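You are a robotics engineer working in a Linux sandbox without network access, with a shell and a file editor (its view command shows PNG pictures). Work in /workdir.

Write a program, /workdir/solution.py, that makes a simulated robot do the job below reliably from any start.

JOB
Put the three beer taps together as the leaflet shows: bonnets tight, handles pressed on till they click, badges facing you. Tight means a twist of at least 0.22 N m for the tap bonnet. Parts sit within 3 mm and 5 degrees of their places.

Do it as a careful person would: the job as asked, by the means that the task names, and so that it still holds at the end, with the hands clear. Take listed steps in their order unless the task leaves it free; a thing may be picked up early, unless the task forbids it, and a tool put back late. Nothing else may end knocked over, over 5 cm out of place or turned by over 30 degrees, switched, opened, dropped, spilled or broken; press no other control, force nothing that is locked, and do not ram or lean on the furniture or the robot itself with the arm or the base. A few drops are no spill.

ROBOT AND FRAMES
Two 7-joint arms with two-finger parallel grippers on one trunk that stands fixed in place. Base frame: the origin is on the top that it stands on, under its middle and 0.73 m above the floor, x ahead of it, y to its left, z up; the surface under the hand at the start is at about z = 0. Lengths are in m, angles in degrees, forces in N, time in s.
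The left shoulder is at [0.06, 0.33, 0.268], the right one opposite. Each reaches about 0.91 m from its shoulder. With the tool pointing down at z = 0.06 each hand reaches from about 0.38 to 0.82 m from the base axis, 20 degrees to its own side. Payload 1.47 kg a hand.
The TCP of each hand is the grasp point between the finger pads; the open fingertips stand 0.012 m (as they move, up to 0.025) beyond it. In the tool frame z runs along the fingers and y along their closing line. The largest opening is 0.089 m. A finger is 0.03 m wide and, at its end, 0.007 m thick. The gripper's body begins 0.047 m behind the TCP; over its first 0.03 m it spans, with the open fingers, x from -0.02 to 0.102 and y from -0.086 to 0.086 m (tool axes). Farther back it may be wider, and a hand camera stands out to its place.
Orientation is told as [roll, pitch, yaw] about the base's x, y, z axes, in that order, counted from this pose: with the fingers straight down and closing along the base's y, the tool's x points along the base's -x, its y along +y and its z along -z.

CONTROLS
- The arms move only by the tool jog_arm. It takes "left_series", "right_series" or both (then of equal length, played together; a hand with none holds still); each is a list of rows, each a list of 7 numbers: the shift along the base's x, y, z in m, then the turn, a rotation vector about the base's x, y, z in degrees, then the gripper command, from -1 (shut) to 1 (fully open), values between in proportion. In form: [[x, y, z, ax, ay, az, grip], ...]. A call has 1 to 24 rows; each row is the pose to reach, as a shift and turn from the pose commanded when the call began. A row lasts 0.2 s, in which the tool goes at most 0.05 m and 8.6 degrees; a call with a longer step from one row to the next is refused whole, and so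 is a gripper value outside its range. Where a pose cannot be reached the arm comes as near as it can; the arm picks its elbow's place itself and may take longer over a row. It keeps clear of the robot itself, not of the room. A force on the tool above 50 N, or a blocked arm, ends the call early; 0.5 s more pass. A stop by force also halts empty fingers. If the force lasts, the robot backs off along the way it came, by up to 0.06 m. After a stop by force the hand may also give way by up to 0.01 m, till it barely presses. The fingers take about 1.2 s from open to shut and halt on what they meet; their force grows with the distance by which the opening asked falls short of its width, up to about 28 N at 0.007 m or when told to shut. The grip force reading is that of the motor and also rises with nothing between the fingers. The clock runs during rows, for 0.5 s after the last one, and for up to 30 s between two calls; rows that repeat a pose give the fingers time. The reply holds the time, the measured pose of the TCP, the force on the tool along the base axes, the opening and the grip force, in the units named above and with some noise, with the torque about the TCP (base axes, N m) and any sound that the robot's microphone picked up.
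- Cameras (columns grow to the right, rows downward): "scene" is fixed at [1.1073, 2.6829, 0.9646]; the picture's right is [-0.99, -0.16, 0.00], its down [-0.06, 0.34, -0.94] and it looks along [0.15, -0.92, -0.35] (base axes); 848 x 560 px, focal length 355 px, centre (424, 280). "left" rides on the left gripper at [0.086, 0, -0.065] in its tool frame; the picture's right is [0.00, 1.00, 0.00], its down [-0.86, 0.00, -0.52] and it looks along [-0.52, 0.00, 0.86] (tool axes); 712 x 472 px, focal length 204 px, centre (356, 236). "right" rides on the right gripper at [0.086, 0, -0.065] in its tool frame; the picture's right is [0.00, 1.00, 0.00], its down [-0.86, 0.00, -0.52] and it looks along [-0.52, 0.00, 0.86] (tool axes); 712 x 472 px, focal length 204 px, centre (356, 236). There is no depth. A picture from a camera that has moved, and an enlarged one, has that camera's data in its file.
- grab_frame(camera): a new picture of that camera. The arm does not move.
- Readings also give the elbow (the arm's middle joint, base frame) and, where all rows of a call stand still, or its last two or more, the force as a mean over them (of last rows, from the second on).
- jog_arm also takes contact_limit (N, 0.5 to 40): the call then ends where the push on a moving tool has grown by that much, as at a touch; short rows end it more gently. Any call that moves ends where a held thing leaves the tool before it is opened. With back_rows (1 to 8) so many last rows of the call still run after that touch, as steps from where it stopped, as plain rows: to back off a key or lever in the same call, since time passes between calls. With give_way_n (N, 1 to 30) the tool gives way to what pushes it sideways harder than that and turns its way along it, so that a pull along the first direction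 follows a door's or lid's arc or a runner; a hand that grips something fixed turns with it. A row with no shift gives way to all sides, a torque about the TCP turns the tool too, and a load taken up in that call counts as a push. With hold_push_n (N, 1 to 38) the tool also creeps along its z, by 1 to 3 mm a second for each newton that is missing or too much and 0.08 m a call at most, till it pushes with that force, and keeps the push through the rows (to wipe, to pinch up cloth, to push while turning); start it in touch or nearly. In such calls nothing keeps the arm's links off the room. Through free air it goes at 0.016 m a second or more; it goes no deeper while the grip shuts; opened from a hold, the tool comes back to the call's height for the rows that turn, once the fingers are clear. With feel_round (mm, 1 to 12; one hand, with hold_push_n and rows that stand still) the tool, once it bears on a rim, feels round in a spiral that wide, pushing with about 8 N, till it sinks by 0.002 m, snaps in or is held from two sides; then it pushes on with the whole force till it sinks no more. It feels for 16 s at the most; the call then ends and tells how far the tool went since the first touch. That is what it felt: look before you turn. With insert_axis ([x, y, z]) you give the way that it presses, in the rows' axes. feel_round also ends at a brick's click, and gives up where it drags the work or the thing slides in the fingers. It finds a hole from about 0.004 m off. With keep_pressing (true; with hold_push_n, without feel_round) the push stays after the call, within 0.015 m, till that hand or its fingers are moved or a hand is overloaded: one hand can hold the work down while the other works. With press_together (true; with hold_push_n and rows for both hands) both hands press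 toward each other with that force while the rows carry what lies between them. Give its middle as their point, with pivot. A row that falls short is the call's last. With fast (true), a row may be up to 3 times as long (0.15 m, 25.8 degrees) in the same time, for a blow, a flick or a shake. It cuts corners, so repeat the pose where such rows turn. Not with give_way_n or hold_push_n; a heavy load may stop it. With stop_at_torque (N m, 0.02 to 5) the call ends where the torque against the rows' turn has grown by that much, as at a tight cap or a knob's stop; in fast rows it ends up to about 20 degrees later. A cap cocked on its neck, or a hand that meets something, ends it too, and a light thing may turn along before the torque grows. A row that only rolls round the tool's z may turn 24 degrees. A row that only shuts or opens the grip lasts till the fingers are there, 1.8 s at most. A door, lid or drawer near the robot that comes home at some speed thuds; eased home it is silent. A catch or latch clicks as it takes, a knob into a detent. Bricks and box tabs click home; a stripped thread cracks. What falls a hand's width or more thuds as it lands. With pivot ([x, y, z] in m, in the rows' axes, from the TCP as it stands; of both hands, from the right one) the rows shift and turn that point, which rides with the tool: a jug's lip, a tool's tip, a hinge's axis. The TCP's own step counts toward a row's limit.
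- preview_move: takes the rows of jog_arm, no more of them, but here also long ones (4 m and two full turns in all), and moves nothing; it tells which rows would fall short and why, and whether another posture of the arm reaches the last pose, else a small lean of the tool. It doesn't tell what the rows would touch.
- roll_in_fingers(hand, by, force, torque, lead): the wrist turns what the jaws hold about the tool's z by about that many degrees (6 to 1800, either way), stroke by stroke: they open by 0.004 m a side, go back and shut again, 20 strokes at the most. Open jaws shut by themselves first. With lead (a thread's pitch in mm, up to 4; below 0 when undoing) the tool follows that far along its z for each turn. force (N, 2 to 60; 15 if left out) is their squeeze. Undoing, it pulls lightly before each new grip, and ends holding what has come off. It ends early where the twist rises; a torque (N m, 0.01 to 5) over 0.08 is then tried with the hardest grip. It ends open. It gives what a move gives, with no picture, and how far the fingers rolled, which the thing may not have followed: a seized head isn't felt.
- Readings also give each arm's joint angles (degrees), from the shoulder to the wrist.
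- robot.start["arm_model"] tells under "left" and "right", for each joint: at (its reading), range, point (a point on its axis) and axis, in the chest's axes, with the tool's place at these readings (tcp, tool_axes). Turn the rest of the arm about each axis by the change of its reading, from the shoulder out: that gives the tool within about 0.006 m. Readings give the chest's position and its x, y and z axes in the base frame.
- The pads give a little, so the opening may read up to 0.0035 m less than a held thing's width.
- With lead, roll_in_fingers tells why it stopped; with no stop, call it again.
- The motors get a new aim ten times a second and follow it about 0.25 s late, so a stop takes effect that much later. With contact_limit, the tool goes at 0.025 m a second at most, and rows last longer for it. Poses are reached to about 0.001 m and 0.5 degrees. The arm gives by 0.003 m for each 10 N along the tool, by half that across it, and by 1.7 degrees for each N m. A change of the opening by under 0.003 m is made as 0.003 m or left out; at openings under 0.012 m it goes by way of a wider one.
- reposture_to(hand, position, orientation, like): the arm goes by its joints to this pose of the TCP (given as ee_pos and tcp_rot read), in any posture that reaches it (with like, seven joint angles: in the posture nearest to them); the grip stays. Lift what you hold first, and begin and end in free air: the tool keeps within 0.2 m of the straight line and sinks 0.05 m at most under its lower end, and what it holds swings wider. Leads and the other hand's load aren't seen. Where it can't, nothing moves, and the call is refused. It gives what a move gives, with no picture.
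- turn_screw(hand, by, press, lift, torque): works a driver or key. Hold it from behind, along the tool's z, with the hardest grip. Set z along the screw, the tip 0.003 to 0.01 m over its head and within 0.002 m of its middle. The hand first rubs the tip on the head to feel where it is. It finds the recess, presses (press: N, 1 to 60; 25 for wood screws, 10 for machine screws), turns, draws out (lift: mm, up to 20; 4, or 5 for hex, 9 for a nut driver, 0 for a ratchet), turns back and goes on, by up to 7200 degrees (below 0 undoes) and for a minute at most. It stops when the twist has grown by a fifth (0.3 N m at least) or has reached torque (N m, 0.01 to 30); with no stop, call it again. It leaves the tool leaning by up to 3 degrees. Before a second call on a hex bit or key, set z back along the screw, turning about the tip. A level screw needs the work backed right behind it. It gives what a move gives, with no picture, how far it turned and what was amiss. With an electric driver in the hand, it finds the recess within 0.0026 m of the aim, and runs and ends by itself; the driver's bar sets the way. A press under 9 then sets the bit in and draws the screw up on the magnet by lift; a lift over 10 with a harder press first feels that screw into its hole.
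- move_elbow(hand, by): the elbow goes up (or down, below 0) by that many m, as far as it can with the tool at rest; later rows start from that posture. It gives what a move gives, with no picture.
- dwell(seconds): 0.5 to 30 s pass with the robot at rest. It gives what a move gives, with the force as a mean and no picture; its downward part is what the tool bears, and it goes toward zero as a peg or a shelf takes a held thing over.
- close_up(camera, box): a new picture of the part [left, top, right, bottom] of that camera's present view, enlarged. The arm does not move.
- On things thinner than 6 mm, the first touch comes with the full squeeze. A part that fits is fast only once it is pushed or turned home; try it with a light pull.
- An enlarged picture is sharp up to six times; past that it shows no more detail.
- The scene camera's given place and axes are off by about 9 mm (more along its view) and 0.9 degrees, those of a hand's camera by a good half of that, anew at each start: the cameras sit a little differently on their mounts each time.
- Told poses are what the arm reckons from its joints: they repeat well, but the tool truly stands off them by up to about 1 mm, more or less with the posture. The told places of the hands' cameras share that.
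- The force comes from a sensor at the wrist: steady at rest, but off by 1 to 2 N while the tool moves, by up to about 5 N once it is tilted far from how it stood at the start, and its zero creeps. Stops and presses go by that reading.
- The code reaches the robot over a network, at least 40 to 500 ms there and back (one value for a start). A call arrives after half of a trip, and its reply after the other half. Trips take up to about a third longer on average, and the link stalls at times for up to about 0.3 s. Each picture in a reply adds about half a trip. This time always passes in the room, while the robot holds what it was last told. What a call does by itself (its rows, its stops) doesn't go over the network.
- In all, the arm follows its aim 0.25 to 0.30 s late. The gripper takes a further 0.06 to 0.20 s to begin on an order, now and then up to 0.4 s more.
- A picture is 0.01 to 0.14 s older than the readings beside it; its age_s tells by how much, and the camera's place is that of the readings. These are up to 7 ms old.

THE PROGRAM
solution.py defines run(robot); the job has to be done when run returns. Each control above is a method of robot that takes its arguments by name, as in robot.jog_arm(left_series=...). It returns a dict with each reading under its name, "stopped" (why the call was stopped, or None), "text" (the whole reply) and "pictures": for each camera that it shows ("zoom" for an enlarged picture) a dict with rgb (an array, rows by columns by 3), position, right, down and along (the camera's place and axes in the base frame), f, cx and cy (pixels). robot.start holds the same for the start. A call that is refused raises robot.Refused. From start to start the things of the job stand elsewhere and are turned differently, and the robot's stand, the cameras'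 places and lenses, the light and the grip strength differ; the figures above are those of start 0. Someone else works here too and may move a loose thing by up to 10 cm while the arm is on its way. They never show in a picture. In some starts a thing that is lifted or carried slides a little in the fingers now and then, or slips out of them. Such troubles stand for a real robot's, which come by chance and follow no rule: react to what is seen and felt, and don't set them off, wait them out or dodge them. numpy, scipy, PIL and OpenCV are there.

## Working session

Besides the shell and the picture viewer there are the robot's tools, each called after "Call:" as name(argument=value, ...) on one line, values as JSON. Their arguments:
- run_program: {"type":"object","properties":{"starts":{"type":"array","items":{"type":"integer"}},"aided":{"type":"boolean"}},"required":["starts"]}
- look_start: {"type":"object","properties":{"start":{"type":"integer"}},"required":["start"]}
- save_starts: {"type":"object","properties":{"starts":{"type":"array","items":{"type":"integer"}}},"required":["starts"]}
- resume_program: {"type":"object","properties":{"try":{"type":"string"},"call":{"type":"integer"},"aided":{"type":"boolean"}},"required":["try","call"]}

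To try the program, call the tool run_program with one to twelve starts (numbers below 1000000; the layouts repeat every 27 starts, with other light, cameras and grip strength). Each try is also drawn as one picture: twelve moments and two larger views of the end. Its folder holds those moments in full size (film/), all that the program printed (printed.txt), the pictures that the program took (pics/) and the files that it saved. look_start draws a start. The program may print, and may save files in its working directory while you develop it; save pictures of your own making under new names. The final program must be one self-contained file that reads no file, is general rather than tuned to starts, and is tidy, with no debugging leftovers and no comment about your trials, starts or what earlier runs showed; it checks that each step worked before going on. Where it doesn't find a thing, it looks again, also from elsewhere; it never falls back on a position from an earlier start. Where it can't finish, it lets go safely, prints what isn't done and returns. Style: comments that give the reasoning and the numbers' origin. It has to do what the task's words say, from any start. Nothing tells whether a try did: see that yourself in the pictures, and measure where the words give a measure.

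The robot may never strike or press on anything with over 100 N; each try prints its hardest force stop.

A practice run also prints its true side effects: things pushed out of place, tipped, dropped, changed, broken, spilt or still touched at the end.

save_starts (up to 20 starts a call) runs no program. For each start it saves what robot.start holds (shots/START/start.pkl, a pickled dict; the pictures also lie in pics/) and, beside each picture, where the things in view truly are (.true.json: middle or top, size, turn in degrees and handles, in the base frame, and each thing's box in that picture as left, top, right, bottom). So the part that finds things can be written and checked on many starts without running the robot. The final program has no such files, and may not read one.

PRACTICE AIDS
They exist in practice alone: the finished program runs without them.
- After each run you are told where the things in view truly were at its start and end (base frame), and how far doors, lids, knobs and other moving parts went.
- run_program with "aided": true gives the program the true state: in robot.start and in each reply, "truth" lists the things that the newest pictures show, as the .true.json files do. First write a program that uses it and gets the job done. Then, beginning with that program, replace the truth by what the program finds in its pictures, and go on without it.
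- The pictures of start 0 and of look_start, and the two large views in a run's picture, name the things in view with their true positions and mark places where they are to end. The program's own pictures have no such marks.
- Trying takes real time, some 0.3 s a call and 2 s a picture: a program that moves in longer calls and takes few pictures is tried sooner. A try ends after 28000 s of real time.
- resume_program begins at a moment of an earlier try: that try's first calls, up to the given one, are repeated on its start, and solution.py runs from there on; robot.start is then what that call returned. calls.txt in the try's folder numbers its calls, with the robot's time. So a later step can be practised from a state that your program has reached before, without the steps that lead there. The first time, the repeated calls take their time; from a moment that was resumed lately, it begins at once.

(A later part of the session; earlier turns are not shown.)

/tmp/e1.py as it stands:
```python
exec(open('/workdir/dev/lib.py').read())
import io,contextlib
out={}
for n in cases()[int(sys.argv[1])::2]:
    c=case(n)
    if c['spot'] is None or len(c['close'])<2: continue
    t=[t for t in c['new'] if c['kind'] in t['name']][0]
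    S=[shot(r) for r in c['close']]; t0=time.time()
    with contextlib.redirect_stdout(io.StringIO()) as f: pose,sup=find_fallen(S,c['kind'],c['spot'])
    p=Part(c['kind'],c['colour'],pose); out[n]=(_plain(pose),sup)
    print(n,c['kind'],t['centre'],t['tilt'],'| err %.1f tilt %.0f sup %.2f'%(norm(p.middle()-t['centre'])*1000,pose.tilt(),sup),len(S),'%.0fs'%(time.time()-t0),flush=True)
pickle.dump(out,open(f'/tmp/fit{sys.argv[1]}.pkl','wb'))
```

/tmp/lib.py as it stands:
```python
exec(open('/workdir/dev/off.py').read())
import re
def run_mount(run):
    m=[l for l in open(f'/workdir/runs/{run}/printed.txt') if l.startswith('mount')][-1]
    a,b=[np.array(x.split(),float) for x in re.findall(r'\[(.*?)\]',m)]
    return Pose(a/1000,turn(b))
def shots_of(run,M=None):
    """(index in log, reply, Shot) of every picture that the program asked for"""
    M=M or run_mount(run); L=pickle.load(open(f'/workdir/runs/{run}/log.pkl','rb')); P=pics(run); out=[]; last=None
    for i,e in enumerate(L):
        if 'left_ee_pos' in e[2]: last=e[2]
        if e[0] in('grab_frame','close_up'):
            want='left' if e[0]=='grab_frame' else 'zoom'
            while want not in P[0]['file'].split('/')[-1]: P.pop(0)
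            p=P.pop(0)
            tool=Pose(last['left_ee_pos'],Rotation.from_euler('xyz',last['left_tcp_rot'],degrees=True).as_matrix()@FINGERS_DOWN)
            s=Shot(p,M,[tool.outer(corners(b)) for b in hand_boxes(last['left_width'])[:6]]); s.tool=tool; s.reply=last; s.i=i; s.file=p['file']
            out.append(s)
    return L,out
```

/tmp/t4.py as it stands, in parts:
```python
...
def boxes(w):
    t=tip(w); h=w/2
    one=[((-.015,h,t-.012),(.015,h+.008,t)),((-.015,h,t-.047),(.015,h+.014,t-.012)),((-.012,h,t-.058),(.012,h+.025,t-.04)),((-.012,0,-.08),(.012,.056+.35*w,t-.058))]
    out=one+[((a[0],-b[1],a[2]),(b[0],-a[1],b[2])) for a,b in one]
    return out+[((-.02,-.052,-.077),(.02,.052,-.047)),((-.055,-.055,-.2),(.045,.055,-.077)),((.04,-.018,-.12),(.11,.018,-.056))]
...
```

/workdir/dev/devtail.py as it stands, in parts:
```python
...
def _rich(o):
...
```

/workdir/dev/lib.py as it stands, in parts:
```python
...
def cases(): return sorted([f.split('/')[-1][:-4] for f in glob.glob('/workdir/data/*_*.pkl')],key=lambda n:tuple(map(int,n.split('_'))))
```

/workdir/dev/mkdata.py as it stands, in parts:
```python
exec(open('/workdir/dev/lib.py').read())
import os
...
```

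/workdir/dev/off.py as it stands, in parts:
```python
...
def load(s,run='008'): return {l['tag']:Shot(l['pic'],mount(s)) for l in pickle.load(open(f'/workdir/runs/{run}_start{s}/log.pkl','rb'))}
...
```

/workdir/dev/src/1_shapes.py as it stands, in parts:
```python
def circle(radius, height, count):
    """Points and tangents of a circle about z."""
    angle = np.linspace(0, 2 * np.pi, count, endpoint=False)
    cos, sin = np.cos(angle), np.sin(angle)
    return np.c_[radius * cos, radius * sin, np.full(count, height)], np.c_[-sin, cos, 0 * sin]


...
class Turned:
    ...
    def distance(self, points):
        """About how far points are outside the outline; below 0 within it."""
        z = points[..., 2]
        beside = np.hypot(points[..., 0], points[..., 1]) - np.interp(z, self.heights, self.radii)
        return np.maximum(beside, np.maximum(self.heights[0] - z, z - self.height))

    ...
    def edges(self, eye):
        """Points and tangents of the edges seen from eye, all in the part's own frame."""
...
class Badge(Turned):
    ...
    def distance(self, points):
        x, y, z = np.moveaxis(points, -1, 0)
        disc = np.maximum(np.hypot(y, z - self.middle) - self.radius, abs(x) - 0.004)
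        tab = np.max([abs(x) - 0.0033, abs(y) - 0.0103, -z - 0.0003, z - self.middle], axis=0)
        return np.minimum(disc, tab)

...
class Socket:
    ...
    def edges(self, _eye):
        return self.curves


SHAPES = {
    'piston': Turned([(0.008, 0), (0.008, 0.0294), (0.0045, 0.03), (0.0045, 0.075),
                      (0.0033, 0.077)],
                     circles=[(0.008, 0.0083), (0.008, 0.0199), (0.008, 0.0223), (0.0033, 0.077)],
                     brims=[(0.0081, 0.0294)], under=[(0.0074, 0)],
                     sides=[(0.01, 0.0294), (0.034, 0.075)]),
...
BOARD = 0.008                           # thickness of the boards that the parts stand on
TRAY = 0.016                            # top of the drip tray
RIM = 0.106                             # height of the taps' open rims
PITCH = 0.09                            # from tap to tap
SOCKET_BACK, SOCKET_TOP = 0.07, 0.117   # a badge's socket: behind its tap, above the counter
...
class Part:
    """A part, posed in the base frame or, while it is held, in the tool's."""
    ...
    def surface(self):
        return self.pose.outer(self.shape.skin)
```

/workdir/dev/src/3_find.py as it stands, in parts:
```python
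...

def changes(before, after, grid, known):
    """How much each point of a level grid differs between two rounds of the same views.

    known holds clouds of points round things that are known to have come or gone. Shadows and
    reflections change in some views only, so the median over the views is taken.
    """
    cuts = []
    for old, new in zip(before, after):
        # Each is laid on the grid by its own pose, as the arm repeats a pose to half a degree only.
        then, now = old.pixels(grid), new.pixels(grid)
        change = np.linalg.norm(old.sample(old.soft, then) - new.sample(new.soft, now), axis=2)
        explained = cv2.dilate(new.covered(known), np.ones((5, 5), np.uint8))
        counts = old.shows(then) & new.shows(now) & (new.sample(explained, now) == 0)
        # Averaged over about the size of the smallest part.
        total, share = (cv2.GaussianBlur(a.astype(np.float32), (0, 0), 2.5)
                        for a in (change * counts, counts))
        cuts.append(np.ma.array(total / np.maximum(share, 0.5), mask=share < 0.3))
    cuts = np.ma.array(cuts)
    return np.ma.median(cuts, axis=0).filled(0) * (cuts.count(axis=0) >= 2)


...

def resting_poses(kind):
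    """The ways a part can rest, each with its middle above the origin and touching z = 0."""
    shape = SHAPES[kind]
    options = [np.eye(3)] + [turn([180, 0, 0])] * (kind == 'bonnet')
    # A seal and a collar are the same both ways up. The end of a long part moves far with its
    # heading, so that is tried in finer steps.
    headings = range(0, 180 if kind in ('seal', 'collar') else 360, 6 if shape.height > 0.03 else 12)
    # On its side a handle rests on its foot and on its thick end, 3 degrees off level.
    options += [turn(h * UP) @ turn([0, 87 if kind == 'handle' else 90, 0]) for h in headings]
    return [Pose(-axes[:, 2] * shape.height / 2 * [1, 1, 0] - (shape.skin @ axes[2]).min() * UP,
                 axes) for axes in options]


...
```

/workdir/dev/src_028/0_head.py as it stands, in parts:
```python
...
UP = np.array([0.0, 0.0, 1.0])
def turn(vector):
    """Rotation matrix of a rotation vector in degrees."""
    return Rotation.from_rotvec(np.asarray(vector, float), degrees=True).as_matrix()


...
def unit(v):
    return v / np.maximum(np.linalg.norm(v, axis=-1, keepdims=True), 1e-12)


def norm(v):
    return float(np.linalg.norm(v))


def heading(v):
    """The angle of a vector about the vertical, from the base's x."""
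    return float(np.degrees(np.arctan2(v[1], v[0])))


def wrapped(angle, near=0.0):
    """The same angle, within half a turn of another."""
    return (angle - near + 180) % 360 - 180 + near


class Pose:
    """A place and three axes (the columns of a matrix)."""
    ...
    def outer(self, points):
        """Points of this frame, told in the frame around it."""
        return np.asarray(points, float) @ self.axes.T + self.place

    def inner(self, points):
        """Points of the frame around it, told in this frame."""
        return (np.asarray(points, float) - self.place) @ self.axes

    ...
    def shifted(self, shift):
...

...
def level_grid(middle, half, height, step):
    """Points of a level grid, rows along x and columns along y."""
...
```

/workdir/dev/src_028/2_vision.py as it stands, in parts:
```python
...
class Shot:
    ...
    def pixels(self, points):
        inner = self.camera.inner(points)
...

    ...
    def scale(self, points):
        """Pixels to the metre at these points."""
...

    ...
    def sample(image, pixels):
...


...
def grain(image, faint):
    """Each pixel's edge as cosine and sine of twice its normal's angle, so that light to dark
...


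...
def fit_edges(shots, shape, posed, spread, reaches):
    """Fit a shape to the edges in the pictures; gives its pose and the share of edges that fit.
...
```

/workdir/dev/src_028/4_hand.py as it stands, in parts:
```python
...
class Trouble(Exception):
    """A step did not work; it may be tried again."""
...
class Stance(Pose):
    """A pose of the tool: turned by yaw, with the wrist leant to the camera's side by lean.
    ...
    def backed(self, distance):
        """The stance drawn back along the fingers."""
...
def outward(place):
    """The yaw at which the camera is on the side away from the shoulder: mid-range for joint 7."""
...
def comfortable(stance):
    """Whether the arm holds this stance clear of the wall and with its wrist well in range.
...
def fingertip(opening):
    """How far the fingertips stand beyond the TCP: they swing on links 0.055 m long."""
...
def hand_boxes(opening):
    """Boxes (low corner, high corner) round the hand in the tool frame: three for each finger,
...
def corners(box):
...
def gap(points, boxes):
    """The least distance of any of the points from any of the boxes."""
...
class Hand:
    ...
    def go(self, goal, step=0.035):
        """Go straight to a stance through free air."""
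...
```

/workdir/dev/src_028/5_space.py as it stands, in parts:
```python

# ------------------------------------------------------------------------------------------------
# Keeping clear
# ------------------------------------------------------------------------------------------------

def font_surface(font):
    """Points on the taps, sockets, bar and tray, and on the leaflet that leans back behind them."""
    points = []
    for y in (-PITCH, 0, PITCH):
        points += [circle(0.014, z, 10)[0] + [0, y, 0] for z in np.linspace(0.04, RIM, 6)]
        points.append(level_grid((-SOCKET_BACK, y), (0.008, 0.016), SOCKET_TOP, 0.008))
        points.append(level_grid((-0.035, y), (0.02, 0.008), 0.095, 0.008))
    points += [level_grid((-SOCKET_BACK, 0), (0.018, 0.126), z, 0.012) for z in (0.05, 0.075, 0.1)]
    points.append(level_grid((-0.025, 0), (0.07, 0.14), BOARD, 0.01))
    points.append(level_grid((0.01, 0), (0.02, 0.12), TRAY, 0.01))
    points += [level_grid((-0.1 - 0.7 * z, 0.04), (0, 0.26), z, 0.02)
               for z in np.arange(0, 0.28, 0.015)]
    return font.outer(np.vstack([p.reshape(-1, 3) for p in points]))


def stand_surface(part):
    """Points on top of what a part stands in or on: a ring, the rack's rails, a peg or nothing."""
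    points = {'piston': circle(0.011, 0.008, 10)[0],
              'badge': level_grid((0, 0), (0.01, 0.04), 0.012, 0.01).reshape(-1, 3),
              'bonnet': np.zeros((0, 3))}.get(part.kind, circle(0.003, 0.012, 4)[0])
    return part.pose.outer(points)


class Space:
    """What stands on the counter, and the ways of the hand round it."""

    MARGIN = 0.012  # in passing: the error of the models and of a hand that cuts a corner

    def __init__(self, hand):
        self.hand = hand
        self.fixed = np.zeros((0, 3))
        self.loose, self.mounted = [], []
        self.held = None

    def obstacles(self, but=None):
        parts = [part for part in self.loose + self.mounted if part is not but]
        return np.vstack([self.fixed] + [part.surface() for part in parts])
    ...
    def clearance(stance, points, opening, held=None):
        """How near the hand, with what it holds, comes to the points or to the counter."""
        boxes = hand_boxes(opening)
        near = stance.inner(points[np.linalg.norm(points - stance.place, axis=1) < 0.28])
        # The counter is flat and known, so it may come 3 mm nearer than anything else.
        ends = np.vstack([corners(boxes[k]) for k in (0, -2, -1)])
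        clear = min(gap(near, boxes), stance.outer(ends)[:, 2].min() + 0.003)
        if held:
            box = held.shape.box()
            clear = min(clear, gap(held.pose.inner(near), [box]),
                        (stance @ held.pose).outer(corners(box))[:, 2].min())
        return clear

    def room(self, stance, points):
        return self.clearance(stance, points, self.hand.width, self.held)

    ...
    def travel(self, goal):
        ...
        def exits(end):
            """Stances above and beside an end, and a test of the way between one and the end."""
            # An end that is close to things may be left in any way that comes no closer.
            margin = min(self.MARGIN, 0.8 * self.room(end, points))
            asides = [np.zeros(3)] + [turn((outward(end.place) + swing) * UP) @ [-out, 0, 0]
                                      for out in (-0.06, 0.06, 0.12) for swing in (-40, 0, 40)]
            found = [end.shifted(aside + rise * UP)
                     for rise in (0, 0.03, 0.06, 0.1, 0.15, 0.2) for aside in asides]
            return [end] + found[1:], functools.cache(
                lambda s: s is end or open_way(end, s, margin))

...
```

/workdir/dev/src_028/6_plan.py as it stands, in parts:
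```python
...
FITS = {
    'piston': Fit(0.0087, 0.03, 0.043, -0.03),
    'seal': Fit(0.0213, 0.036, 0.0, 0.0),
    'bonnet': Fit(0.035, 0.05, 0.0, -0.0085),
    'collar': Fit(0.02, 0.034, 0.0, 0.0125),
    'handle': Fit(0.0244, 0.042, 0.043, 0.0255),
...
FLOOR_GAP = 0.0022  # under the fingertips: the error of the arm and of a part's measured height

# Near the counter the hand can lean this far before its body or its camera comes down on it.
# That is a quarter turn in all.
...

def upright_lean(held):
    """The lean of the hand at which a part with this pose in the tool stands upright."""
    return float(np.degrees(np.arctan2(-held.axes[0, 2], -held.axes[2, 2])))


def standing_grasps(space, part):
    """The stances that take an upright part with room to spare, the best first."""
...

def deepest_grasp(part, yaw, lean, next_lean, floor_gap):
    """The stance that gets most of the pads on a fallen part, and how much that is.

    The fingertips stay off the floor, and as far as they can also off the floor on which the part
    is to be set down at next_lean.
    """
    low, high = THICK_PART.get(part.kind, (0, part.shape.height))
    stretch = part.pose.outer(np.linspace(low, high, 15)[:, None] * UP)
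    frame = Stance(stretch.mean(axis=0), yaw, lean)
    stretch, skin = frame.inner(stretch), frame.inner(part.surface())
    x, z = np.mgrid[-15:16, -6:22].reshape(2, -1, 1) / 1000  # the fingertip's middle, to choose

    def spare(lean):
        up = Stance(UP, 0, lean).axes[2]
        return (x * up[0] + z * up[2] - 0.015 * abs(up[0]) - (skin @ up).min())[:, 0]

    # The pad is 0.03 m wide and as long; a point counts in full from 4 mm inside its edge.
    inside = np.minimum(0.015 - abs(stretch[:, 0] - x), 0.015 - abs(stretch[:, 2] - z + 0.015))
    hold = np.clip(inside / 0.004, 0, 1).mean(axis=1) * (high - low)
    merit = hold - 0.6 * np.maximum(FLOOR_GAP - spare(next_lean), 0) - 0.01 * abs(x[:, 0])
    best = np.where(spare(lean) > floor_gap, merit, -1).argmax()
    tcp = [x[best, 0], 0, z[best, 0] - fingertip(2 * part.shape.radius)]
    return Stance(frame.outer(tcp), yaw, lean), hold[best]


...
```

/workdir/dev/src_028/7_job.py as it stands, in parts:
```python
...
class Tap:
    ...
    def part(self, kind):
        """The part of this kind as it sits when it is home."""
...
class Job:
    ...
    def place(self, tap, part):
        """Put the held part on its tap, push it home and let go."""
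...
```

```bash
cd /workdir; cat > /tmp/t1.py <<'E'
exec(open('/workdir/dev/lib.py').read())
F={}
for i in (0,1): F.update(pickle.load(open(f'/tmp/fit{i}.pkl','rb')))
rows=[]
for n in cases():
    c=pickle.load(open(f'/workdir/data/{n}.pkl','rb'))
    t=[t for t in c['new'] if c['kind'] in t['name']]
    g=_rich(c['gone'])
    s='%s %s from(%d,%d) at(%d,%d,%d) '%(n,c['kind'],*(g.pose.place[:2]*1000),*(c['at']*1000))
    if t: s+='-> (%d,%d,%d) t%d'%(*(np.array(t[0]['centre'])*1000),t[0]['tilt'])
    else: s+='-> ?'
    if n in F: s+=' fit %.2f'%F[n][1]
    rows.append((list(FITS).index(c['kind']),s))
for _,s in sorted(rows,key=lambda r:r[0]): print(s)
E
python3 /tmp/t1.py
```

```text
0_0 piston from(227,398) at(267,580,160) -> (359,612,8) t90 fit 0.78
0_1 piston from(211,345) at(239,374,79) -> (250,320,16) t91 fit 0.80
1_0 piston from(236,453) at(257,536,132) -> (280,440,16) t90 fit 0.75
1_1 piston from(229,398) at(238,416,58) -> (270,451,16) t90 fit 0.80
2_0 piston from(248,451) at(266,508,137) -> (271,449,16) t89 fit 0.87
2_1 piston from(229,398) at(260,729,129) -> (282,823,13) t91 fit 0.78
3_0 piston from(232,248) at(283,433,107) -> (284,422,68) t0 fit 0.66
3_1 piston from(204,295) at(231,308,55) -> (238,312,47) t0 fit 0.71
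4_0 piston from(267,410) at(304,577,110) -> (318,609,8) t90 fit 0.61
4_1 piston from(249,358) at(267,580,159) -> (319,542,13) t90 fit 0.68
6_0 piston from(236,285) at(279,446,98) -> (211,469,8) t90 fit 0.72
6_1 piston from(221,338) at(257,490,128) -> (210,434,8) t90 fit 0.86
7_0 piston from(211,407) at(251,520,119) -> (218,458,13) t90 fit 0.66
7_1 piston from(208,352) at(259,640,130) -> (258,641,140) t4 fit 0.28
10_0 piston from(287,409) at(257,489,129) -> (208,433,8) t90 fit 0.70
10_1 piston from(283,354) at(318,428,76) -> (321,407,47) t0 fit 0.90
12_0 piston from(263,438) at(259,549,129) -> (174,634,13) t90 fit 0.76
12_1 piston from(285,330) at(283,549,119) -> (352,510,8) t90 fit 0.85
13_0 piston from(221,276) at(260,549,129) -> (257,425,11) t85 fit 0.86
13_1 piston from(218,386) at(260,639,129) -> (254,629,144) t0 fit 0.37
17_0 piston from(263,294) at(260,640,129) -> (260,640,140) t0 fit 0.26
17_1 piston from(235,341) at(249,460,90) -> (146,454,8) t90 fit 0.70
19_0 piston from(218,420) at(260,598,136) -> (233,615,50) t37 fit 0.34
19_1 piston from(215,364) at(239,396,78) -> (239,396,47) t0 fit 0.83
0_2 seal from(289,379) at(287,610,150) -> (284,584,20) t0 fit 0.89
0_3 seal from(274,327) at(272,355,55) -> (274,348,13) t0 fit 0.86
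1_2 seal from(293,389) at(260,549,176) -> (197,438,9) t29 fit 0.93
1_3 seal from(285,335) at(280,396,65) -> (267,400,18) t34 fit 0.37
2_2 seal from(309,429) at(266,536,161) -> (381,352,19) t87 fit 0.83
2_3 seal from(290,377) at(260,639,176) -> (259,698,20) t0 fit 0.94
3_2 seal from(287,281) at(259,730,178) -> (174,740,10) t180 fit 0.50
4_2 seal from(328,388) at(318,411,58) -> (323,404,13) t0 fit 0.79
4_3 seal from(310,336) at(260,640,176) -> (358,757,5) t0 fit 0.98
6_2 seal from(299,302) at(274,517,125) -> (160,460,11) t90 fit 0.83
6_3 seal from(284,355) at(281,383,57) -> (283,371,13) t0 fit 0.97
7_2 seal from(276,404) at(266,701,192) -> (284,645,20) t0 fit 0.89
7_3 seal from(273,348) at(263,492,137) -> (270,458,5) t0 fit 0.90
12_2 seal from(327,451) at(260,729,177) -> (216,906,5) t0 fit 0.97
12_3 seal from(348,343) at(295,521,121) -> (322,471,13) t0 fit 0.97
13_2 seal from(286,277) at(267,580,176) -> (286,277,43) t1 fit 0.22
13_3 seal from(283,387) at(274,671,205) -> (283,388,13) t0 fit 0.20
17_2 seal from(319,327) at(273,552,161) -> (298,485,11) t171 fit 0.70
17_3 seal from(290,374) at(286,399,57) -> (291,375,13) t0 fit 0.84
19_2 seal from(283,415) at(279,438,85) -> (272,451,9) t152 fit 0.79
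19_3 seal from(280,361) at(260,730,177) -> (248,774,15) t33 fit 0.96
0_4 bonnet from(351,367) at(260,549,177) -> (1416,396,-712) t90
0_5 bonnet from(333,309) at(260,729,177) -> (260,730,113) t0 fit 0.28
1_4 bonnet from(363,440) at(267,579,176) -> (333,586,20) t135 fit 0.36
1_5 bonnet from(354,381) at(314,453,97) -> (327,449,23) t16 fit 0.81
2_4 bonnet from(370,413) at(270,700,163) -> (240,701,33) t87 fit 0.35
2_5 bonnet from(349,356) at(340,384,51) -> (348,359,19) t0 fit 0.89
3_3 bonnet from(343,309) at(308,490,123) -> (344,309,19) t0 fit 0.31
3_4 bonnet from(313,360) at(372,367,70) -> (313,360,19) t0 fit 0.25
4_4 bonnet from(388,373) at(276,528,159) -> (321,439,11) t180 fit 0.61
4_5 bonnet from(368,316) at(309,493,114) -> (376,422,17) t90 fit 0.65
6_4 bonnet from(360,313) at(260,640,176) -> (260,640,113) t0 fit 0.49
6_5 bonnet from(344,371) at(308,448,97) -> (345,372,49) t0 fit 0.37
7_4 bonnet from(338,406) at(270,529,157) -> (260,522,26) t180 fit 0.70
7_5 bonnet from(332,285) at(259,640,177) -> (259,645,161) t45 fit 0.33
12_4 bonnet from(387,468) at(259,549,176) -> (260,550,113) t0 fit 0.32
12_5 bonnet from(410,350) at(260,729,177) -> (260,730,113) t0 fit 0.30
13_4 bonnet from(348,274) at(337,335,68) -> (349,274,19) t0 fit 0.71
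13_5 bonnet from(344,395) at(267,580,176) -> ?
17_4 bonnet from(375,354) at(260,550,176) -> (250,612,26) t180 fit 0.61
17_5 bonnet from(344,406) at(322,456,77) -> (386,432,15) t165 fit 0.70
19_4 bonnet from(345,418) at(289,534,137) -> ?
19_5 bonnet from(342,358) at(315,483,94) -> (323,476,11) t0 fit 0.90
0_6 collar from(301,931) at(286,894,78) -> (290,893,14) t0 fit 0.89
0_7 collar from(303,876) at(265,746,160) -> (292,885,19) t144 fit 0.81
1_6 collar from(287,942) at(273,836,107) -> (272,829,14) t0 fit 0.93
1_7 collar from(289,887) at(282,869,58) -> (272,867,18) t90 fit 0.88
2_6 collar from(321,962) at(260,729,176) -> (142,612,10) t90 fit 0.80
2_7 collar from(329,908) at(344,850,67) -> (352,830,18) t93 fit 0.81
3_5 collar from(300,975) at(320,919,69) -> (301,975,14) t0 fit 0.18
3_6 collar from(309,922) at(307,770,103) -> (310,921,14) t0 fit 0.22
4_6 collar from(383,958) at(356,904,97) -> (356,902,14) t0 fit 0.96
4_7 collar from(390,903) at(360,811,99) -> (373,825,14) t0 fit 0.94
6_6 collar from(386,929) at(328,754,100) -> (387,929,14) t0 fit 0.19
6_7 collar from(372,876) at(310,745,114) -> (373,876,14) t0 fit 0.20
7_6 collar from(405,978) at(417,919,70) -> (452,892,10) t90 fit 0.84
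7_7 collar from(408,923) at(291,690,177) -> (333,714,10) t90 fit 0.71
12_6 collar from(357,930) at(330,876,99) -> (329,870,14) t0 fit 0.93
12_7 collar from(352,875) at(300,594,176) -> (1308,737,-724) t0
13_6 collar from(325,947) at(342,889,68) -> (325,948,14) t0 fit 0.15
13_7 collar from(336,893) at(260,549,176) -> (336,894,14) t0 fit 0.22
17_6 collar from(281,956) at(292,927,53) -> (287,937,14) t0 fit 0.89
17_7 collar from(302,904) at(319,786,99) -> (321,791,6) t0 fit 0.81
19_6 collar from(339,935) at(275,699,149) -> (340,935,14) t0 fit 0.21
19_7 collar from(336,880) at(311,790,85) -> (333,767,10) t90 fit 0.75
0_8 handle from(239,819) at(244,805,64) -> (239,820,49) t0 fit 0.79
0_9 handle from(235,929) at(236,930,99) -> (235,930,49) t0 fit 0.67
1_8 handle from(223,885) at(260,549,176) -> (322,407,19) t87 fit 0.82
1_9 handle from(221,940) at(260,639,176) -> (312,610,17) t100 fit 0.72
2_8 handle from(255,952) at(260,639,176) -> (339,743,11) t87 fit 0.85
2_9 handle from(271,844) at(260,729,176) -> ?
3_7 handle from(244,910) at(210,889,80) -> (245,910,49) t0 fit 0.28
3_8 handle from(235,964) at(235,964,99) -> (236,964,49) t0 fit 0.39
4_8 handle from(317,950) at(264,923,67) -> (251,932,11) t87 fit 0.80
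4_9 handle from(324,896) at(264,670,176) -> (314,673,22) t94 fit 0.77
6_8 handle from(294,841) at(260,730,175) -> ?
6_9 handle from(323,947) at(260,640,176) -> (324,947,49) t0 fit 0.33
7_8 handle from(347,863) at(278,760,146) -> (356,812,11) t87 fit 0.79
7_9 handle from(338,973) at(268,823,123) -> (296,847,15) t94 fit 0.88
12_8 handle from(281,826) at(257,771,138) -> (306,857,19) t87 fit 0.80
12_9 handle from(291,936) at(239,906,69) -> (285,920,18) t86 fit 0.93
13_8 handle from(260,934) at(220,851,94) -> (261,934,49) t0 fit 0.36
13_9 handle from(271,880) at(251,793,148) -> (272,881,49) t0 fit 0.26
17_8 handle from(241,880) at(264,670,206) -> (379,682,11) t87 fit 0.84
17_9 handle from(262,828) at(261,779,107) -> (306,770,16) t96 fit 0.79
19_8 handle from(266,829) at(263,780,107) -> ?
19_9 handle from(274,940) at(255,670,165) -> (356,673,25) t112 fit 0.37
0_10 badge from(411,731) at(190,549,141) -> (190,550,140) t0 fit 0.22
0_11 badge from(401,642) at(190,729,140) -> (128,765,28) t130 fit 0.33
1_10 badge from(358,547) at(343,548,63) -> (335,536,20) t107 fit 0.41
1_11 badge from(358,637) at(358,638,98) -> (359,638,48) t0 fit 0.57
2_10 badge from(420,560) at(361,567,98) -> (398,643,17) t106 fit 0.75
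3_9 badge from(389,524) at(189,640,142) -> (389,523,48) t0 fit 0.29
3_10 badge from(403,612) at(264,650,125) -> (404,612,48) t0 fit 0.72
4_10 badge from(360,612) at(315,610,113) -> (322,640,13) t93 fit 0.49
6_10 badge from(388,548) at(256,572,140) -> (388,548,48) t0 fit 0.21
6_11 badge from(378,638) at(378,638,97) -> (378,638,48) t0 fit 0.20
7_10 badge from(367,625) at(189,730,141) -> (245,1109,4) t90 fit 0.61
7_11 badge from(369,536) at(189,640,141) -> (190,640,140) t0 fit 0.28
12_10 badge from(378,639) at(215,711,140) -> (320,571,12) t103 fit 0.41
13_10 badge from(372,598) at(190,729,139) -> (373,599,48) t0 fit 0.18
13_11 badge from(340,514) at(190,639,139) -> (341,515,48) t0 fit 0.21
17_10 badge from(422,773) at(303,589,199) -> (347,479,11) t97 fit 0.41
17_11 badge from(428,593) at(208,583,200) -> (291,562,19) t90 fit 0.61
19_10 badge from(396,539) at(336,548,139) -> (360,551,16) t70 fit 0.31
19_11 badge from(374,717) at(189,551,141) -> (190,550,140) t0 fit 0.34
```

```bash
cd /workdir/dev/src; python3 - <<'E'
s=open('5_space.py').read()
a=s.index('def font_surface'); b=s.index('def stand_surface')
s=s[:a]+'''def font_surface(font):
    """Points on the font and on the leaflet that leans back behind it."""
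    points = [level_grid((-0.0275, 0), (0.0725, 0.15), 0.006, 0.007),  # the foot plate
              level_grid((0.005, 0), (0.03, 0.125), TRAY, 0.006)]
    for y in (-PITCH, 0, PITCH):
        # A tap tapers down to its spout, and a level neck joins it to the bar.
        points += [circle(np.interp(z, (0.052, 0.068), (0.005, 0.014)), z, 12)[0] + [0, y, 0]
                   for z in np.linspace(0.031, RIM, 11)]
        points += [circle(0.013, x, 8)[0][:, [2, 0, 1]] + [0, y, 0.082]
                   for x in np.arange(-0.05, -0.015, 0.008)]
        points += [level_grid((-SOCKET_BACK, y), (0.008, 0.016), SOCKET_TOP - down, 0.008)
                   for down in (0, 0.01, 0.02)]
    # The bar, and the two pillars that carry it.
    points += [circle(0.019, y, 12)[0][:, [0, 2, 1]] + [-SOCKET_BACK, 0, 0.076]
               for y in np.arange(-0.14, 0.141, 0.008)]
    points += [level_grid((-SOCKET_BACK, y), (0.02, 0.005), z, 0.01)
               for y in (-0.126, 0.126) for z in np.arange(0.015, 0.08, 0.008)]
    points += [level_grid((-0.1 - 0.7 * z, 0.04), (0, 0.26), z, 0.02)
               for z in np.arange(0, 0.28, 0.015)]
    return font.outer(np.vstack([p.reshape(-1, 3) for p in points]))


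'''+s[b:]
old=s[s.index("        # The counter is flat and known"):s.index("    def room(self")]
s=s.replace(old,'''        # The counter is flat and known, so it may come 3 mm nearer than anything else. Under
        # the wrist and the camera there may be a board, whose edges alone are known.
        finger, wrist, camera = (stance.outer(corners(boxes[k]))[:, 2].min() for k in (0, -2, -1))
        clear = min(gap(near, boxes), min(finger, wrist - BOARD, camera - BOARD) + 0.003)
        if held:
            clear = min(clear, held.shape.distance(held.pose.inner(near)).min(initial=1.0),
                        stance.outer(held.surface())[:, 2].min())
        return clear

''')
s=s.replace("margin = min(self.MARGIN, 0.8 * self.room(end, points))","margin = np.clip(0.8 * self.room(end, points), 1e-4, self.MARGIN)")
open('5_space.py','w').write(s)
E
cd /workdir; python3 - <<'E'
import pickle
s=pickle.load(open('/workdir/shots/0/start.pkl','rb'))
for j in s['arm_model']['left']['joints'] if 'joints' in s['arm_model']['left'] else s['arm_model']['left']: print(j)
E
time python3 dev/dry.py 0 3 | cut -c1-900; grep -h -A1 "^held \(handle\|badge\)" runs/026_*/printed.txt runs/028_*/printed.txt | grep truth-minus | awk '{print}' | sed 's/[][]/ /g' | awk '$4<-2{print}'
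```

```text
at
range
point
axis
slides
tcp
tool_axes
[True, True, True, True, True, True, True, True, True, True, True, True]
0 ['pis -173/15/15 c17 n10', 'pis -189/20/20 c15 n10', 'pis -210/20/20 c33 n11', 'sea -183/0/5 c12 n11', 'sea -196/0/10 c14 n11', 'sea -211/5/10 c14 n12', 'bon -244/0/0 c13 n10', 'bon -212/0/0 c15 n10', 'col -142/0/0 c13 n10', 'col -159/0/0 c12 n11', 'col -101/0/0 c14 n11', 'han -121/0/0 c19 n11', 'han -123/0/0 c37 n10', 'bad -96/0/20 c47 n12', 'bad -96/0/20 c46 n15', 'bad -96/0/20 c48 n14'] 37.8
3 ['pis -220/10/10 c28 n11', 'pis -209/20/20 c24 n11', 'pis -189/30/30 c32 n11', 'sea -207/0/5 c12 n10', 'sea -195/5/10 c14 n10', 'sea -180/10/15 c14 n12', 'bon -199/0/0 c14 n10', 'bon -188/0/0 c15 n11', 'col -125/0/0 c14 n10', 'col -158/0/0 c14 n11', 'col -146/0/0 c14 n11', 'han -121/0/0 c15 n11', 'han -123/0/0 c37 n10', 'bad -100/0/20 c46 n13', 'bad -100/0/20 c47 n14', 'bad -100/0/20 c48 n14'] 38.5
     truth-minus-belief    0.32   0.3  -11.61  tilt 0
     truth-minus-belief  -1.3   0.13 -3.44  tilt 1
     truth-minus-belief  -0.47 -0.07 -5.33  tilt 0
     truth-minus-belief   0.46  0.05 -2.34  tilt 1
real	1m17.294s
user	1m6.005s
sys	0m10.975s
```

```bash
cd /workdir/dev/src; python3 - <<'E'
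s=open('5_space.py').read()
s=s.replace('''        near = stance.inner(points[np.linalg.norm(points - stance.place, axis=1) < 0.28])
''','''        near = stance.inner(points)
        # What is not within 0.02 m of the hand's outermost measures cannot matter.
        near = near[(abs(near - [0.015, 0, -0.08]) < [0.115, 0.11, 0.19]).all(axis=1)]
''')
open('5_space.py','w').write(s)

s=open('6_plan.py').read()
a=s.index("# Near the counter the hand can lean"); b=s.index("def upright_lean")
s=s[:a].rstrip()+'\n\n\n'+s[b:]
a=s.index("def deepest_grasp")
s=s[:a].rstrip()+'''


# ------------------------------------------------------------------------------------------------
# Standing a fallen part up
# ------------------------------------------------------------------------------------------------

# On the counter the hand can lean this far before its body or its camera comes down on it. That
# is a quarter turn in all, so a part that is upside down takes two rounds.
LEAN_BACK, LEAN_FORWARD = -55, 35

# By how much a part may be off upright, and off lying, and still drop into that rest when it is
# let go: about half of the angle at which it would tip over its edge.
SLACK = {'piston': (8, 25), 'seal': (33, 11), 'bonnet': (29, 15), 'collar': (29, 15),
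         'handle': (5.5, 25), 'badge': (2.5, 35)}

# The stretches of its axis by which a long part can be taken, as heights above its foot.
STRETCHES = {'piston': [(0.002, 0.028), (0.034, 0.075)], 'handle': [(0.05, 0.078), (0.002, 0.024)]}

# How to take a fallen part: the stance, the part's width and pose in the fingers, the shift that
# gets it clear, the lean at which to set it down, and the rounds that it still needs then.
Way = collections.namedtuple('Way', 'grasp width held out next_lean rounds')


def round_axis(part):
    """The axis about which a part is round; that of a badge runs through its faces."""
    return part.pose.axes[:, 0 if part.kind == 'badge' else 2]


def pinches(part):
    """The ways for two fingers to close on a part: whether on its faces or on its round flank,
    its width there, and points midway between the touches, each standing for 2 mm of hold."""
    shape = part.shape
    if part.kind == 'badge':
        middle = shape.middle * UP
        return [(False, 2 * shape.radius, middle + np.linspace(-0.003, 0.003, 4)[:, None] * [1, 0, 0]),
                (True, 0.008, middle + circle(0.02, 0, 16)[0][:, [2, 0, 1]])]
    found = []
    for low, high in STRETCHES.get(part.kind, [(0.001, shape.height)]):
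        heights = np.arange(low, high, 0.002)
        width = 2 * np.interp(heights, shape.heights, shape.radii).mean()
        found.append((False, width, heights[:, None] * UP))
    if part.kind not in STRETCHES:
        # Much of the rim must be on the pads, or the part would tip between them.
        found.append((True, shape.height, circle(0.9 * shape.radius, shape.height / 2, 5)[0]))
    return found


def squared_up(part, tool, on_faces, centre):
    """A part as it is in the tool once the fingers have closed on it: its point centre has come
    midway between them, and it lies flat against them."""
    axis = round_axis(part) @ tool.axes
    flat = unit(axis * ([0, 1, 0] if on_faces else [1, 0, 1]))
    axes = turn(np.degrees(np.cross(axis, flat))) @ tool.axes.T @ part.pose.axes
    place = tool.inner(part.pose.outer(centre)) * [1, 0, 1] - axes @ centre
    return Part(part.kind, part.colour, Pose(place, axes))


def best_rest(held, doubt):
    """The lean at which to let go of a held part, the rounds still needed, and the risk of it.

    doubt is by how many degrees the part may sit otherwise in the fingers than is thought.
    """
    leans = np.arange(LEAN_BACK, LEAN_FORWARD + 0.5)
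    ups = np.c_[-np.sin(np.radians(leans)), 0 * leans, -np.cos(np.radians(leans))]
    tilts = np.degrees(np.arccos(np.clip(ups @ held.pose.axes[:, 2], -1, 1)))
    slant = np.degrees(np.arccos(np.clip(abs(ups @ round_axis(held)), 0, 1)))
    upright, lying = SLACK[held.kind]
    # A seal and a collar are the same both ways up.
    misfits = [(slant if held.kind in ('seal', 'collar') else tilts, upright),
               (slant if held.kind == 'badge' else 90 - slant, lying)]
    misfits += [(180 - tilts, upright)] * (held.kind == 'bonnet')
    for rounds, (misfit, slack) in enumerate(misfits):
        risk = ((misfit + doubt) / slack) ** 2
        # Where the lean makes little difference, the hand had best be upright.
        best = (risk + (leans / 150) ** 2).argmin()
        if risk[best] < 1:
            return leans[best], rounds, risk[best]
    return None


def finger_places(part, frame, points, next_lean):
    """Places for the middle of the fingertips on a part, in a frame at its middle, with merits.

    The fingertips stay off the floor, and as far as they can also off that on which the part is
    to be set down at next_lean. Besides the best place, the best of each side and depth is given.
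    """
    points, skin = frame.inner(part.pose.outer(points)), frame.inner(part.surface())
    x, z = np.mgrid[-20:21, -6:24].reshape(2, -1, 1) / 1000

    def spare(lean):
        up = Stance(UP, 0, lean).axes[2]
        return (x * up[0] + z * up[2] - 0.015 * abs(up[0]) - (skin @ up).min())[:, 0]

    # The pad is 0.03 m wide and as long; a point counts in full from 3 mm inside its edge.
    inside = np.minimum(0.015 - abs(points[:, 0] - x), 0.015 - abs(points[:, 2] - z + 0.015))
    hold = 0.002 * np.clip(inside / 0.003, 0, 1).sum(axis=1)
    # What the fingertips stand out below it, the part will drop when it is let go.
    drop = np.maximum(0.001 - spare(next_lean), 0) / SLACK[part.kind][0]
    merit = np.minimum(hold, 0.012) / 0.005 - drop / 0.00015 - 10 * np.hypot(x, z - 0.008)[:, 0]
    height, x, z = spare(frame.lean), x[:, 0], z[:, 0]
    found = set()
    # Beside a board or a peg the fingertips may have to stay higher.
    for side, rise in itertools.product((x < 1, x < -0.008, x > 0.008), (0, 0.004, BOARD)):
        fits = side & (height > FLOOR_GAP + rise) & (hold > 0.004) & (drop < 0.0003)
        if fits.any():
            found.add(np.where(fits, merit, -np.inf).argmax())
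    return [(np.array([x[k], 0, z[k]]), merit[k]) for k in found]


def way_out(space, part, grasp, opening, points):
    """The shift along which the hand comes to a fallen part and takes it away, with the room that
    it has: along the fingers, straight up, or from under something toward the wrist's side."""
    back = -grasp.axes[:, 2]
    # A peg on which the part has come down is no obstacle to lifting it.
    others = points[part.shape.distance(part.pose.inner(points)) > 0.001]
    others = others[np.linalg.norm(others - part.middle(), axis=1) < 0.1]
    for way in (back, UP, unit(unit(back * [1, 1, 0]) + 0.2 * UP)):
        shifts = np.array([0.006, 0.015, 0.025, 0.035, 0.045])[:, None] * way
        stances = [grasp.shifted(shift) for shift in shifts]
        if (comfortable(stances[-1])
                and all(part.shape.distance(part.pose.inner(others - shift)).min(initial=1) > 0
                        for shift in shifts)
                and all(gap(s.inner(part.surface()), hand_boxes(opening)) > 0.002 for s in stances)):
            room = min(space.clearance(stance, points, opening) for stance in stances)
            if room > 0.002:
                return shifts[-1], room
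    return None, 0.0


def fallen_grasps(space, part, points, leans=range(-70, 41, 5)):
    """Ways to take a part that rests anyhow and to bring it nearer to upright, the best first."""
    rated, axis = [], round_axis(part)
    points = points[np.linalg.norm(points - part.middle(), axis=1) < 0.33]
    for (on_faces, width, touches), swing in itertools.product(pinches(part), range(0, 360, 10)):
        centre = touches.mean(axis=0)
        middle = part.pose.outer(centre)
        # Counted from the part's own heading, so that one yaw is just square to it.
        yaw = wrapped(heading(part.pose.axes[:, 2]) + swing, outward(middle))
        along = np.degrees(np.arcsin(min(abs(axis @ turn(yaw * UP)[:, 1]), 1)))
        askew = 90 - along if on_faces else along
        for lean in leans if askew < 15 else ():
            frame = Stance(middle, yaw, lean)
            squared = squared_up(part, frame, on_faces, centre)
            rest = comfortable(frame) and best_rest(squared, 0.3 * askew)
            for place, merit in finger_places(part, frame, touches, rest[0]) if rest else ():
                tcp = place - fingertip(width) * UP
                grasp, held = Stance(frame.outer(tcp), yaw, lean), squared.pose.shifted(-tcp)
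                # The fingers must close on this width, and not on a thicker place beside it.
                if gap(held.outer(part.shape.skin), hand_boxes(width + 0.004)) > 0.0004:
                    # A round saved outweighs all else; 5 mm of hold are worth 10 degrees askew.
                    cost = (5 * rest[1] + 2 * rest[2] + askew / 10 - merit + abs(lean) / 120
                            + abs(yaw - outward(middle)) / 180)
                    rated.append((cost, Way(grasp, width, held, None, *rest[:2])))
    found = []
    for cost, way in sorted(rated, key=lambda option: option[0]):
        # Each 2 mm of room, up to 6, is worth as much again; past that none can do better.
        if len(found) >= 6 and cost - 3 > found[5][0]:
            break
        opening = way.width + 0.012
        room = min(space.clearance(way.grasp, points, width) for width in (way.width, opening))
        if room > 0.0015:
            out, more = way_out(space, part, way.grasp, opening, points)
            if out is not None:
                found.append((cost - min(room, more, 0.006) / 0.002, way._replace(out=out)))
                found.sort(key=lambda option: option[0])
    return [way for _, way in found[:6]]


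def resting_stance(space, held, way, spots, points):
    """The stance that sets a held part down on one of the spots, where it can be taken again."""
    for spot, swing in itertools.product(spots, sorted(range(-135, 136, 30), key=abs)):
        yaw = outward(spot) + swing
        turned = Stance(np.zeros(3), yaw, way.next_lean).outer(held.surface())
        under = np.r_[(turned.min(axis=0) + turned.max(axis=0))[:2] / 2, turned[:, 2].min()]
        stance = Stance(spot - under, yaw, way.next_lean)
        resting = Part(held.kind, held.colour, stance @ held.pose)
        # The fingertips may come right down to the counter here, since it is found by touch.
        stances = [stance.shifted(0.004 * UP), stance.backed(0.05), stance.shifted(0.035 * UP)]
        if (all(comfortable(s) and space.clearance(s, points, way.width + 0.016) > 0.003
                for s in stances)
                and resting.shape.distance(resting.pose.inner(points)).min() > 0.008):
            if way.rounds:
                following = fallen_grasps(space, resting, points, (LEAN_BACK, LEAN_FORWARD))
                if following and following[0].rounds < way.rounds:
                    return stance
            elif standing_grasps(space, Part(held.kind, held.colour, Pose(
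                    spot, turn(heading(resting.pose.axes[:, 0]) * UP)))):
                return stance
    raise Trouble('there is no free place to set the part down')
'''
open('6_plan.py','w').write(s)
E
```

```text
(no output)
```

```bash
cd /workdir/dev/src; python3 - <<'E'
s=open('3_find.py').read()
a=s.index("def resting_poses")
s=s[:a]+'''def resting_poses(shape, attitudes):
    """A part at these tilts and rolls and at all headings, each time with its middle above the
    origin and its lowest point at z = 0."""
    # The end of a long part moves far with its heading, so that is tried in finer steps.
    step = 6 if shape.height > 0.03 else 12
    poses = []
    for tilt, roll in attitudes:
        headings = range(0, 360, step)
        if tilt % 180 == 0:
            headings = range(0, 180, 10) if isinstance(shape, Badge) else [0]
        for yaw in headings:
            axes = turn(yaw * UP) @ turn([0, tilt, 0]) @ turn(roll * UP)
            middle = axes[:, 2] * shape.height / 2
            poses.append(Pose([-middle[0], -middle[1], -(shape.skin @ axes[2]).min()], axes))
    return poses


def find_fallen(shots, kind, spot, taken):
    """A part that rests in any way near a spot, but with its middle at none of the taken places.

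    Gives its pose and the share of its edges that is there.
    """
    shape = SHAPES['whole badge' if kind == 'badge' else kind]
    grid = level_grid(spot, [0.014 + 0.3 * shape.height] * 2, 0, 0.002).reshape(-1, 3)
    for place in taken:
        grid = grid[np.linalg.norm((grid - place)[:, :2], axis=1) > 0.012]
    # Edges are smeared over 1 mm so that none is missed between the points of the grid.
    fields = [cv2.GaussianBlur(grain(shot.soft, 2), (0, 0), 0.001 * shot.scale(spot))
              for shot in shots]

    def slid(pose):
        """The pose slid to where its edges show best, and how well that is."""
        total, count = 0.0, 0
        for shot, field in zip(shots, fields):
            points, _, along = (a[::3] for a in shot.edges(shape, pose.shifted(spot * [1, 1, 0])))
            wanted = np.c_[along[:, 0] ** 2 - along[:, 1] ** 2, -2 * along[:, 0] * along[:, 1]]
            seen = shot.sample(field, shot.pixels(grid[:, None] + pose.outer(points)))
            total, count = total + np.einsum('gpk,pk->g', seen, wanted), count + len(points)
        # Dividing by the root favours neither poses with few edges in view nor those with many.
        return total.max() / np.sqrt(count), pose.shifted(grid[total.argmax()])

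    def fitted(start):
        middle = start.outer(shape.height / 2 * UP)

        def posed(x):
            swing = turn(x[3:])
            return Pose(middle + x[:3] + swing @ (start.place - middle), swing @ start.axes)

        # The last reach is no finer than the bonnet's flutes are deep.
        pose, support = fit_edges(shots, shape, posed, [0.004] * 3 + [12] * 3,
                                  (0.004, 0.003, 0.002, 0.0013, 0.001))
        return support * sum(len(shot.edges(shape, pose)[0]) for shot in shots) ** 0.25, support, pose

    found = [(0.0, 0.0, Pose(spot))]
    for attitudes in ATTITUDES[kind] if len(grid) else ():
        likely = [slid(rest.shifted(floor * UP))
                  for rest in resting_poses(shape, attitudes) for floor in (0, BOARD, TRAY)]
        found += [fitted(pose) for _, pose in sorted(likely, key=lambda option: -option[0])[:10]]
        found.sort(key=lambda fit: -fit[0])
        print('   fallen', [('%.2f' % m, '%.2f' % s, int(p.tilt()), int(heading(p.axes[:, 2]))) for m, s, p in found[:4]])  #dbg
        if found[0][1] > SURE_SUPPORT:
            break
    return found[0][2], found[0][1]
'''
s=s.replace('''def changes(before''','''# The ways in which a part may rest, as its tilt and its roll about its own axis: first on a level
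# floor, then leaning on something. A lying handle rests on its foot and on its thick end, 3 degrees
# off level.
ATTITUDES = {
    'piston': ([(0, 0), (90, 0)], [(tilt, 0) for tilt in (20, 38, 56, 74, 106, 122)]),
    'seal': ([(0, 0), (90, 0)], [(22, 0), (45, 0), (68, 0)]),
    'bonnet': ([(0, 0), (90, 0), (180, 0)], [(tilt, 0) for tilt in (22, 45, 68, 112, 135, 158)]),
    'collar': ([(0, 0), (90, 0)], [(22, 0), (45, 0), (68, 0)]),
    'handle': ([(0, 0), (87, 0)], [(tilt, 0) for tilt in (20, 38, 56, 72, 102, 118)]),
    'badge': ([(0, 0), (90, 0)],
              [(tilt, roll) for tilt in (75, 90, 105) for roll in (-16, 0, 16)] + [(55, 0), (125, 0)]),
}

# With all poses free to try, other things show up to half of a part's edges by chance.
SURE_SUPPORT = 0.58


def changes(before''')
open('3_find.py','w').write(s)

s=open('6_plan.py').read()
s=s.replace('''# How to take a fallen part: the stance, the part's width and pose in the fingers, the shift that
# gets it clear, the lean at which to set it down, and the rounds that it still needs then.
Way = collections.namedtuple('Way', 'grasp width held out next_lean rounds')
''','''# How two fingers close on a part: on its faces or else on its round flank, its width there, and
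# points midway between the touches, each of which stands for 2 mm of hold.
Pinch = collections.namedtuple('Pinch', 'on_faces width points')

# How to take a part: the stance, the pinch, and the shift that gets it clear. For a fallen part
# also the lean at which to set it down, and the rounds that it still needs then.
Way = collections.namedtuple('Way', 'grasp pinch out next_lean rounds', defaults=(0, 0))
''')
a=s.index("def pinches"); b=s.index("def best_rest")
s=s[:a]+'''def pinches(part):
    shape = part.shape
    if part.kind == 'badge':
        middle = shape.middle * UP
        through = np.linspace(-0.003, 0.003, 4)[:, None] * [1, 0, 0]
        return [Pinch(False, 2 * shape.radius, middle + through),
                Pinch(True, 0.008, middle + circle(0.02, 0, 16)[0][:, [2, 0, 1]])]
    found = []
    for low, high in STRETCHES.get(part.kind, [(0.001, shape.height)]):
        heights = np.arange(low, high, 0.002)
        width = 2 * np.interp(heights, shape.heights, shape.radii).mean()
        found.append(Pinch(False, width, heights[:, None] * UP))
    if part.kind not in STRETCHES:
        # Much of the rim must be on the pads, or the part would tip between them.
        found.append(Pinch(True, shape.height, circle(0.9 * shape.radius, shape.height / 2, 5)[0]))
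    return found


def squared_up(part, tool, pinch):
    """A part as it is in the tool once the fingers have closed on it: midway between them, and
    flat against them."""
    axis, centre = round_axis(part) @ tool.axes, pinch.points.mean(axis=0)
    flat = unit(axis * ([0, 1, 0] if pinch.on_faces else [1, 0, 1]))
    axes = turn(np.degrees(np.cross(axis, flat))) @ tool.axes.T @ part.pose.axes
    place = tool.inner(part.pose.outer(centre)) * [1, 0, 1] - axes @ centre
    return Part(part.kind, part.colour, Pose(place, axes))


'''+s[b:]
a=s.index("def fallen_grasps")
s=s[:a]+'''def fallen_grasps(space, part, points, leans=range(-70, 41, 5)):
    """Ways to take a part that rests anyhow and to bring it nearer to upright, the best first."""
    rated, axis = [], round_axis(part)
    points = points[np.linalg.norm(points - part.middle(), axis=1) < 0.33]
    for pinch, swing in itertools.product(pinches(part), range(0, 360, 10)):
        middle = part.pose.outer(pinch.points.mean(axis=0))
        # Counted from the part's own heading, so that one yaw is just square to it.
        yaw = wrapped(heading(part.pose.axes[:, 2]) + swing, outward(middle))
        along = np.degrees(np.arcsin(min(abs(axis @ turn(yaw * UP)[:, 1]), 1)))
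        askew = 90 - along if pinch.on_faces else along
        for lean in leans if askew < 15 else ():
            frame = Stance(middle, yaw, lean)
            held = squared_up(part, frame, pinch)
            rest = comfortable(frame) and best_rest(held, 0.3 * askew)
            for place, merit in finger_places(part, frame, pinch.points, rest[0]) if rest else ():
                tcp = place - fingertip(pinch.width) * UP
                # The fingers must close on this width, and not on a thicker place beside it.
                if gap(held.surface() - tcp, hand_boxes(pinch.width + 0.004)) > 0.0004:
                    # A round saved outweighs all else; 5 mm of hold are worth 10 degrees askew.
                    cost = (5 * rest[1] + 2 * rest[2] + askew / 10 - merit + abs(lean) / 120
                            + abs(yaw - outward(middle)) / 180)
                    grasp = Stance(frame.outer(tcp), yaw, lean)
                    rated.append((cost, Way(grasp, pinch, None, *rest[:2])))
    found = []
    for cost, way in sorted(rated, key=lambda option: option[0]):
        # So are 2 mm of room, up to 6 mm. With all of that, the rest can do no better than these.
        if len(found) >= 6 and cost - 3 > found[5][0]:
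            break
        openings = way.pinch.width + np.array([0, PLAY])
        room = min(space.clearance(way.grasp, points, opening) for opening in openings)
        if room > 0.0015 and comfortable(way.grasp):
            out, more = way_out(space, part, way.grasp, openings[1], points)
            if out is not None:
                found.append((cost - min(room, more, 0.006) / 0.002, way._replace(out=out)))
                found.sort(key=lambda option: option[0])
    return [way for _, way in found[:6]]


def resting_stances(space, part, way, spots, points):
    """Stances that set a part, taken in this way, down on a spot where it can be taken again."""
    held, width = squared_up(part, way.grasp, way.pinch), way.pinch.width
    for spot, swing in itertools.product(spots, sorted(range(-135, 136, 30), key=abs)):
        stance = Stance(np.zeros(3), outward(spot) + swing, way.next_lean)
        skin, tip = stance.outer(held.surface()), stance.outer(corners(hand_boxes(width)[0]))
        centre = (skin.min(axis=0) + skin.max(axis=0)) / 2
        stance = stance.shifted(spot - [*centre[:2], min(skin[:, 2].min(), tip[:, 2].min())])
        resting = Part(held.kind, held.colour, stance @ held.pose)
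        # The fingertips may come right down to the counter here, since it is found by touch.
        stances = [stance.shifted(0.003 * UP), stance.backed(0.05), stance.shifted(0.035 * UP)]
        if (resting.shape.distance(resting.pose.inner(points)).min() > 0.008
                and all(comfortable(s) and space.clearance(s, points, width + PLAY) > 0.004
                        for s in stances)):
            if way.rounds:
                following = fallen_grasps(space, resting, points, (LEAN_BACK, LEAN_FORWARD))
                if following and following[0].rounds < way.rounds:
                    yield stance
            else:
                resting.pose = Pose(spot, turn(heading(resting.pose.axes[:, 0]) * UP))
                if standing_grasps(space, resting):
                    yield stance
'''
s=s.replace('''# By how much a part may be off upright''','''PLAY = 0.012  # how much wider than a fallen part the fingers open: it is found to within 2 mm

# By how much a part may be off upright''')
open('6_plan.py','w').write(s)
E
cd /workdir; sed -i 's/find_fallen(S,c\[.kind.\],c\[.spot.\])/find_fallen(S,c["kind"],c["spot"],[q.middle() for q in c["loose"] if q.kind==c["kind"]])/' /tmp/e1.py
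python3 - <<'E'
s=open('/tmp/e1.py').read()
s=s.replace("for n in cases()[int(sys.argv[1])::2]:","STALE='13_2 13_3 3_3 3_4 6_5 13_4 3_5 3_6 6_6 6_7 13_6 13_7 19_6 3_7 3_8 6_9 13_8 13_9 3_9 3_10 6_10 6_11 13_10 13_11 7_1 13_1 17_0 0_5 6_4 7_5 12_4 12_5 0_10 7_11 19_11'.split()\nfor n in [n for n in cases() if n not in STALE][int(sys.argv[1])::2]:")
open('/tmp/e1.py','w').write(s)
E
(OMP_NUM_THREADS=1 python3 /tmp/e1.py 0 > /tmp/o0 2>&1 & OMP_NUM_THREADS=1 python3 /tmp/e1.py 1 > /tmp/o1 2>&1; wait) ; cat /tmp/o0 /tmp/o1 | wc -l
```

```text
88
```

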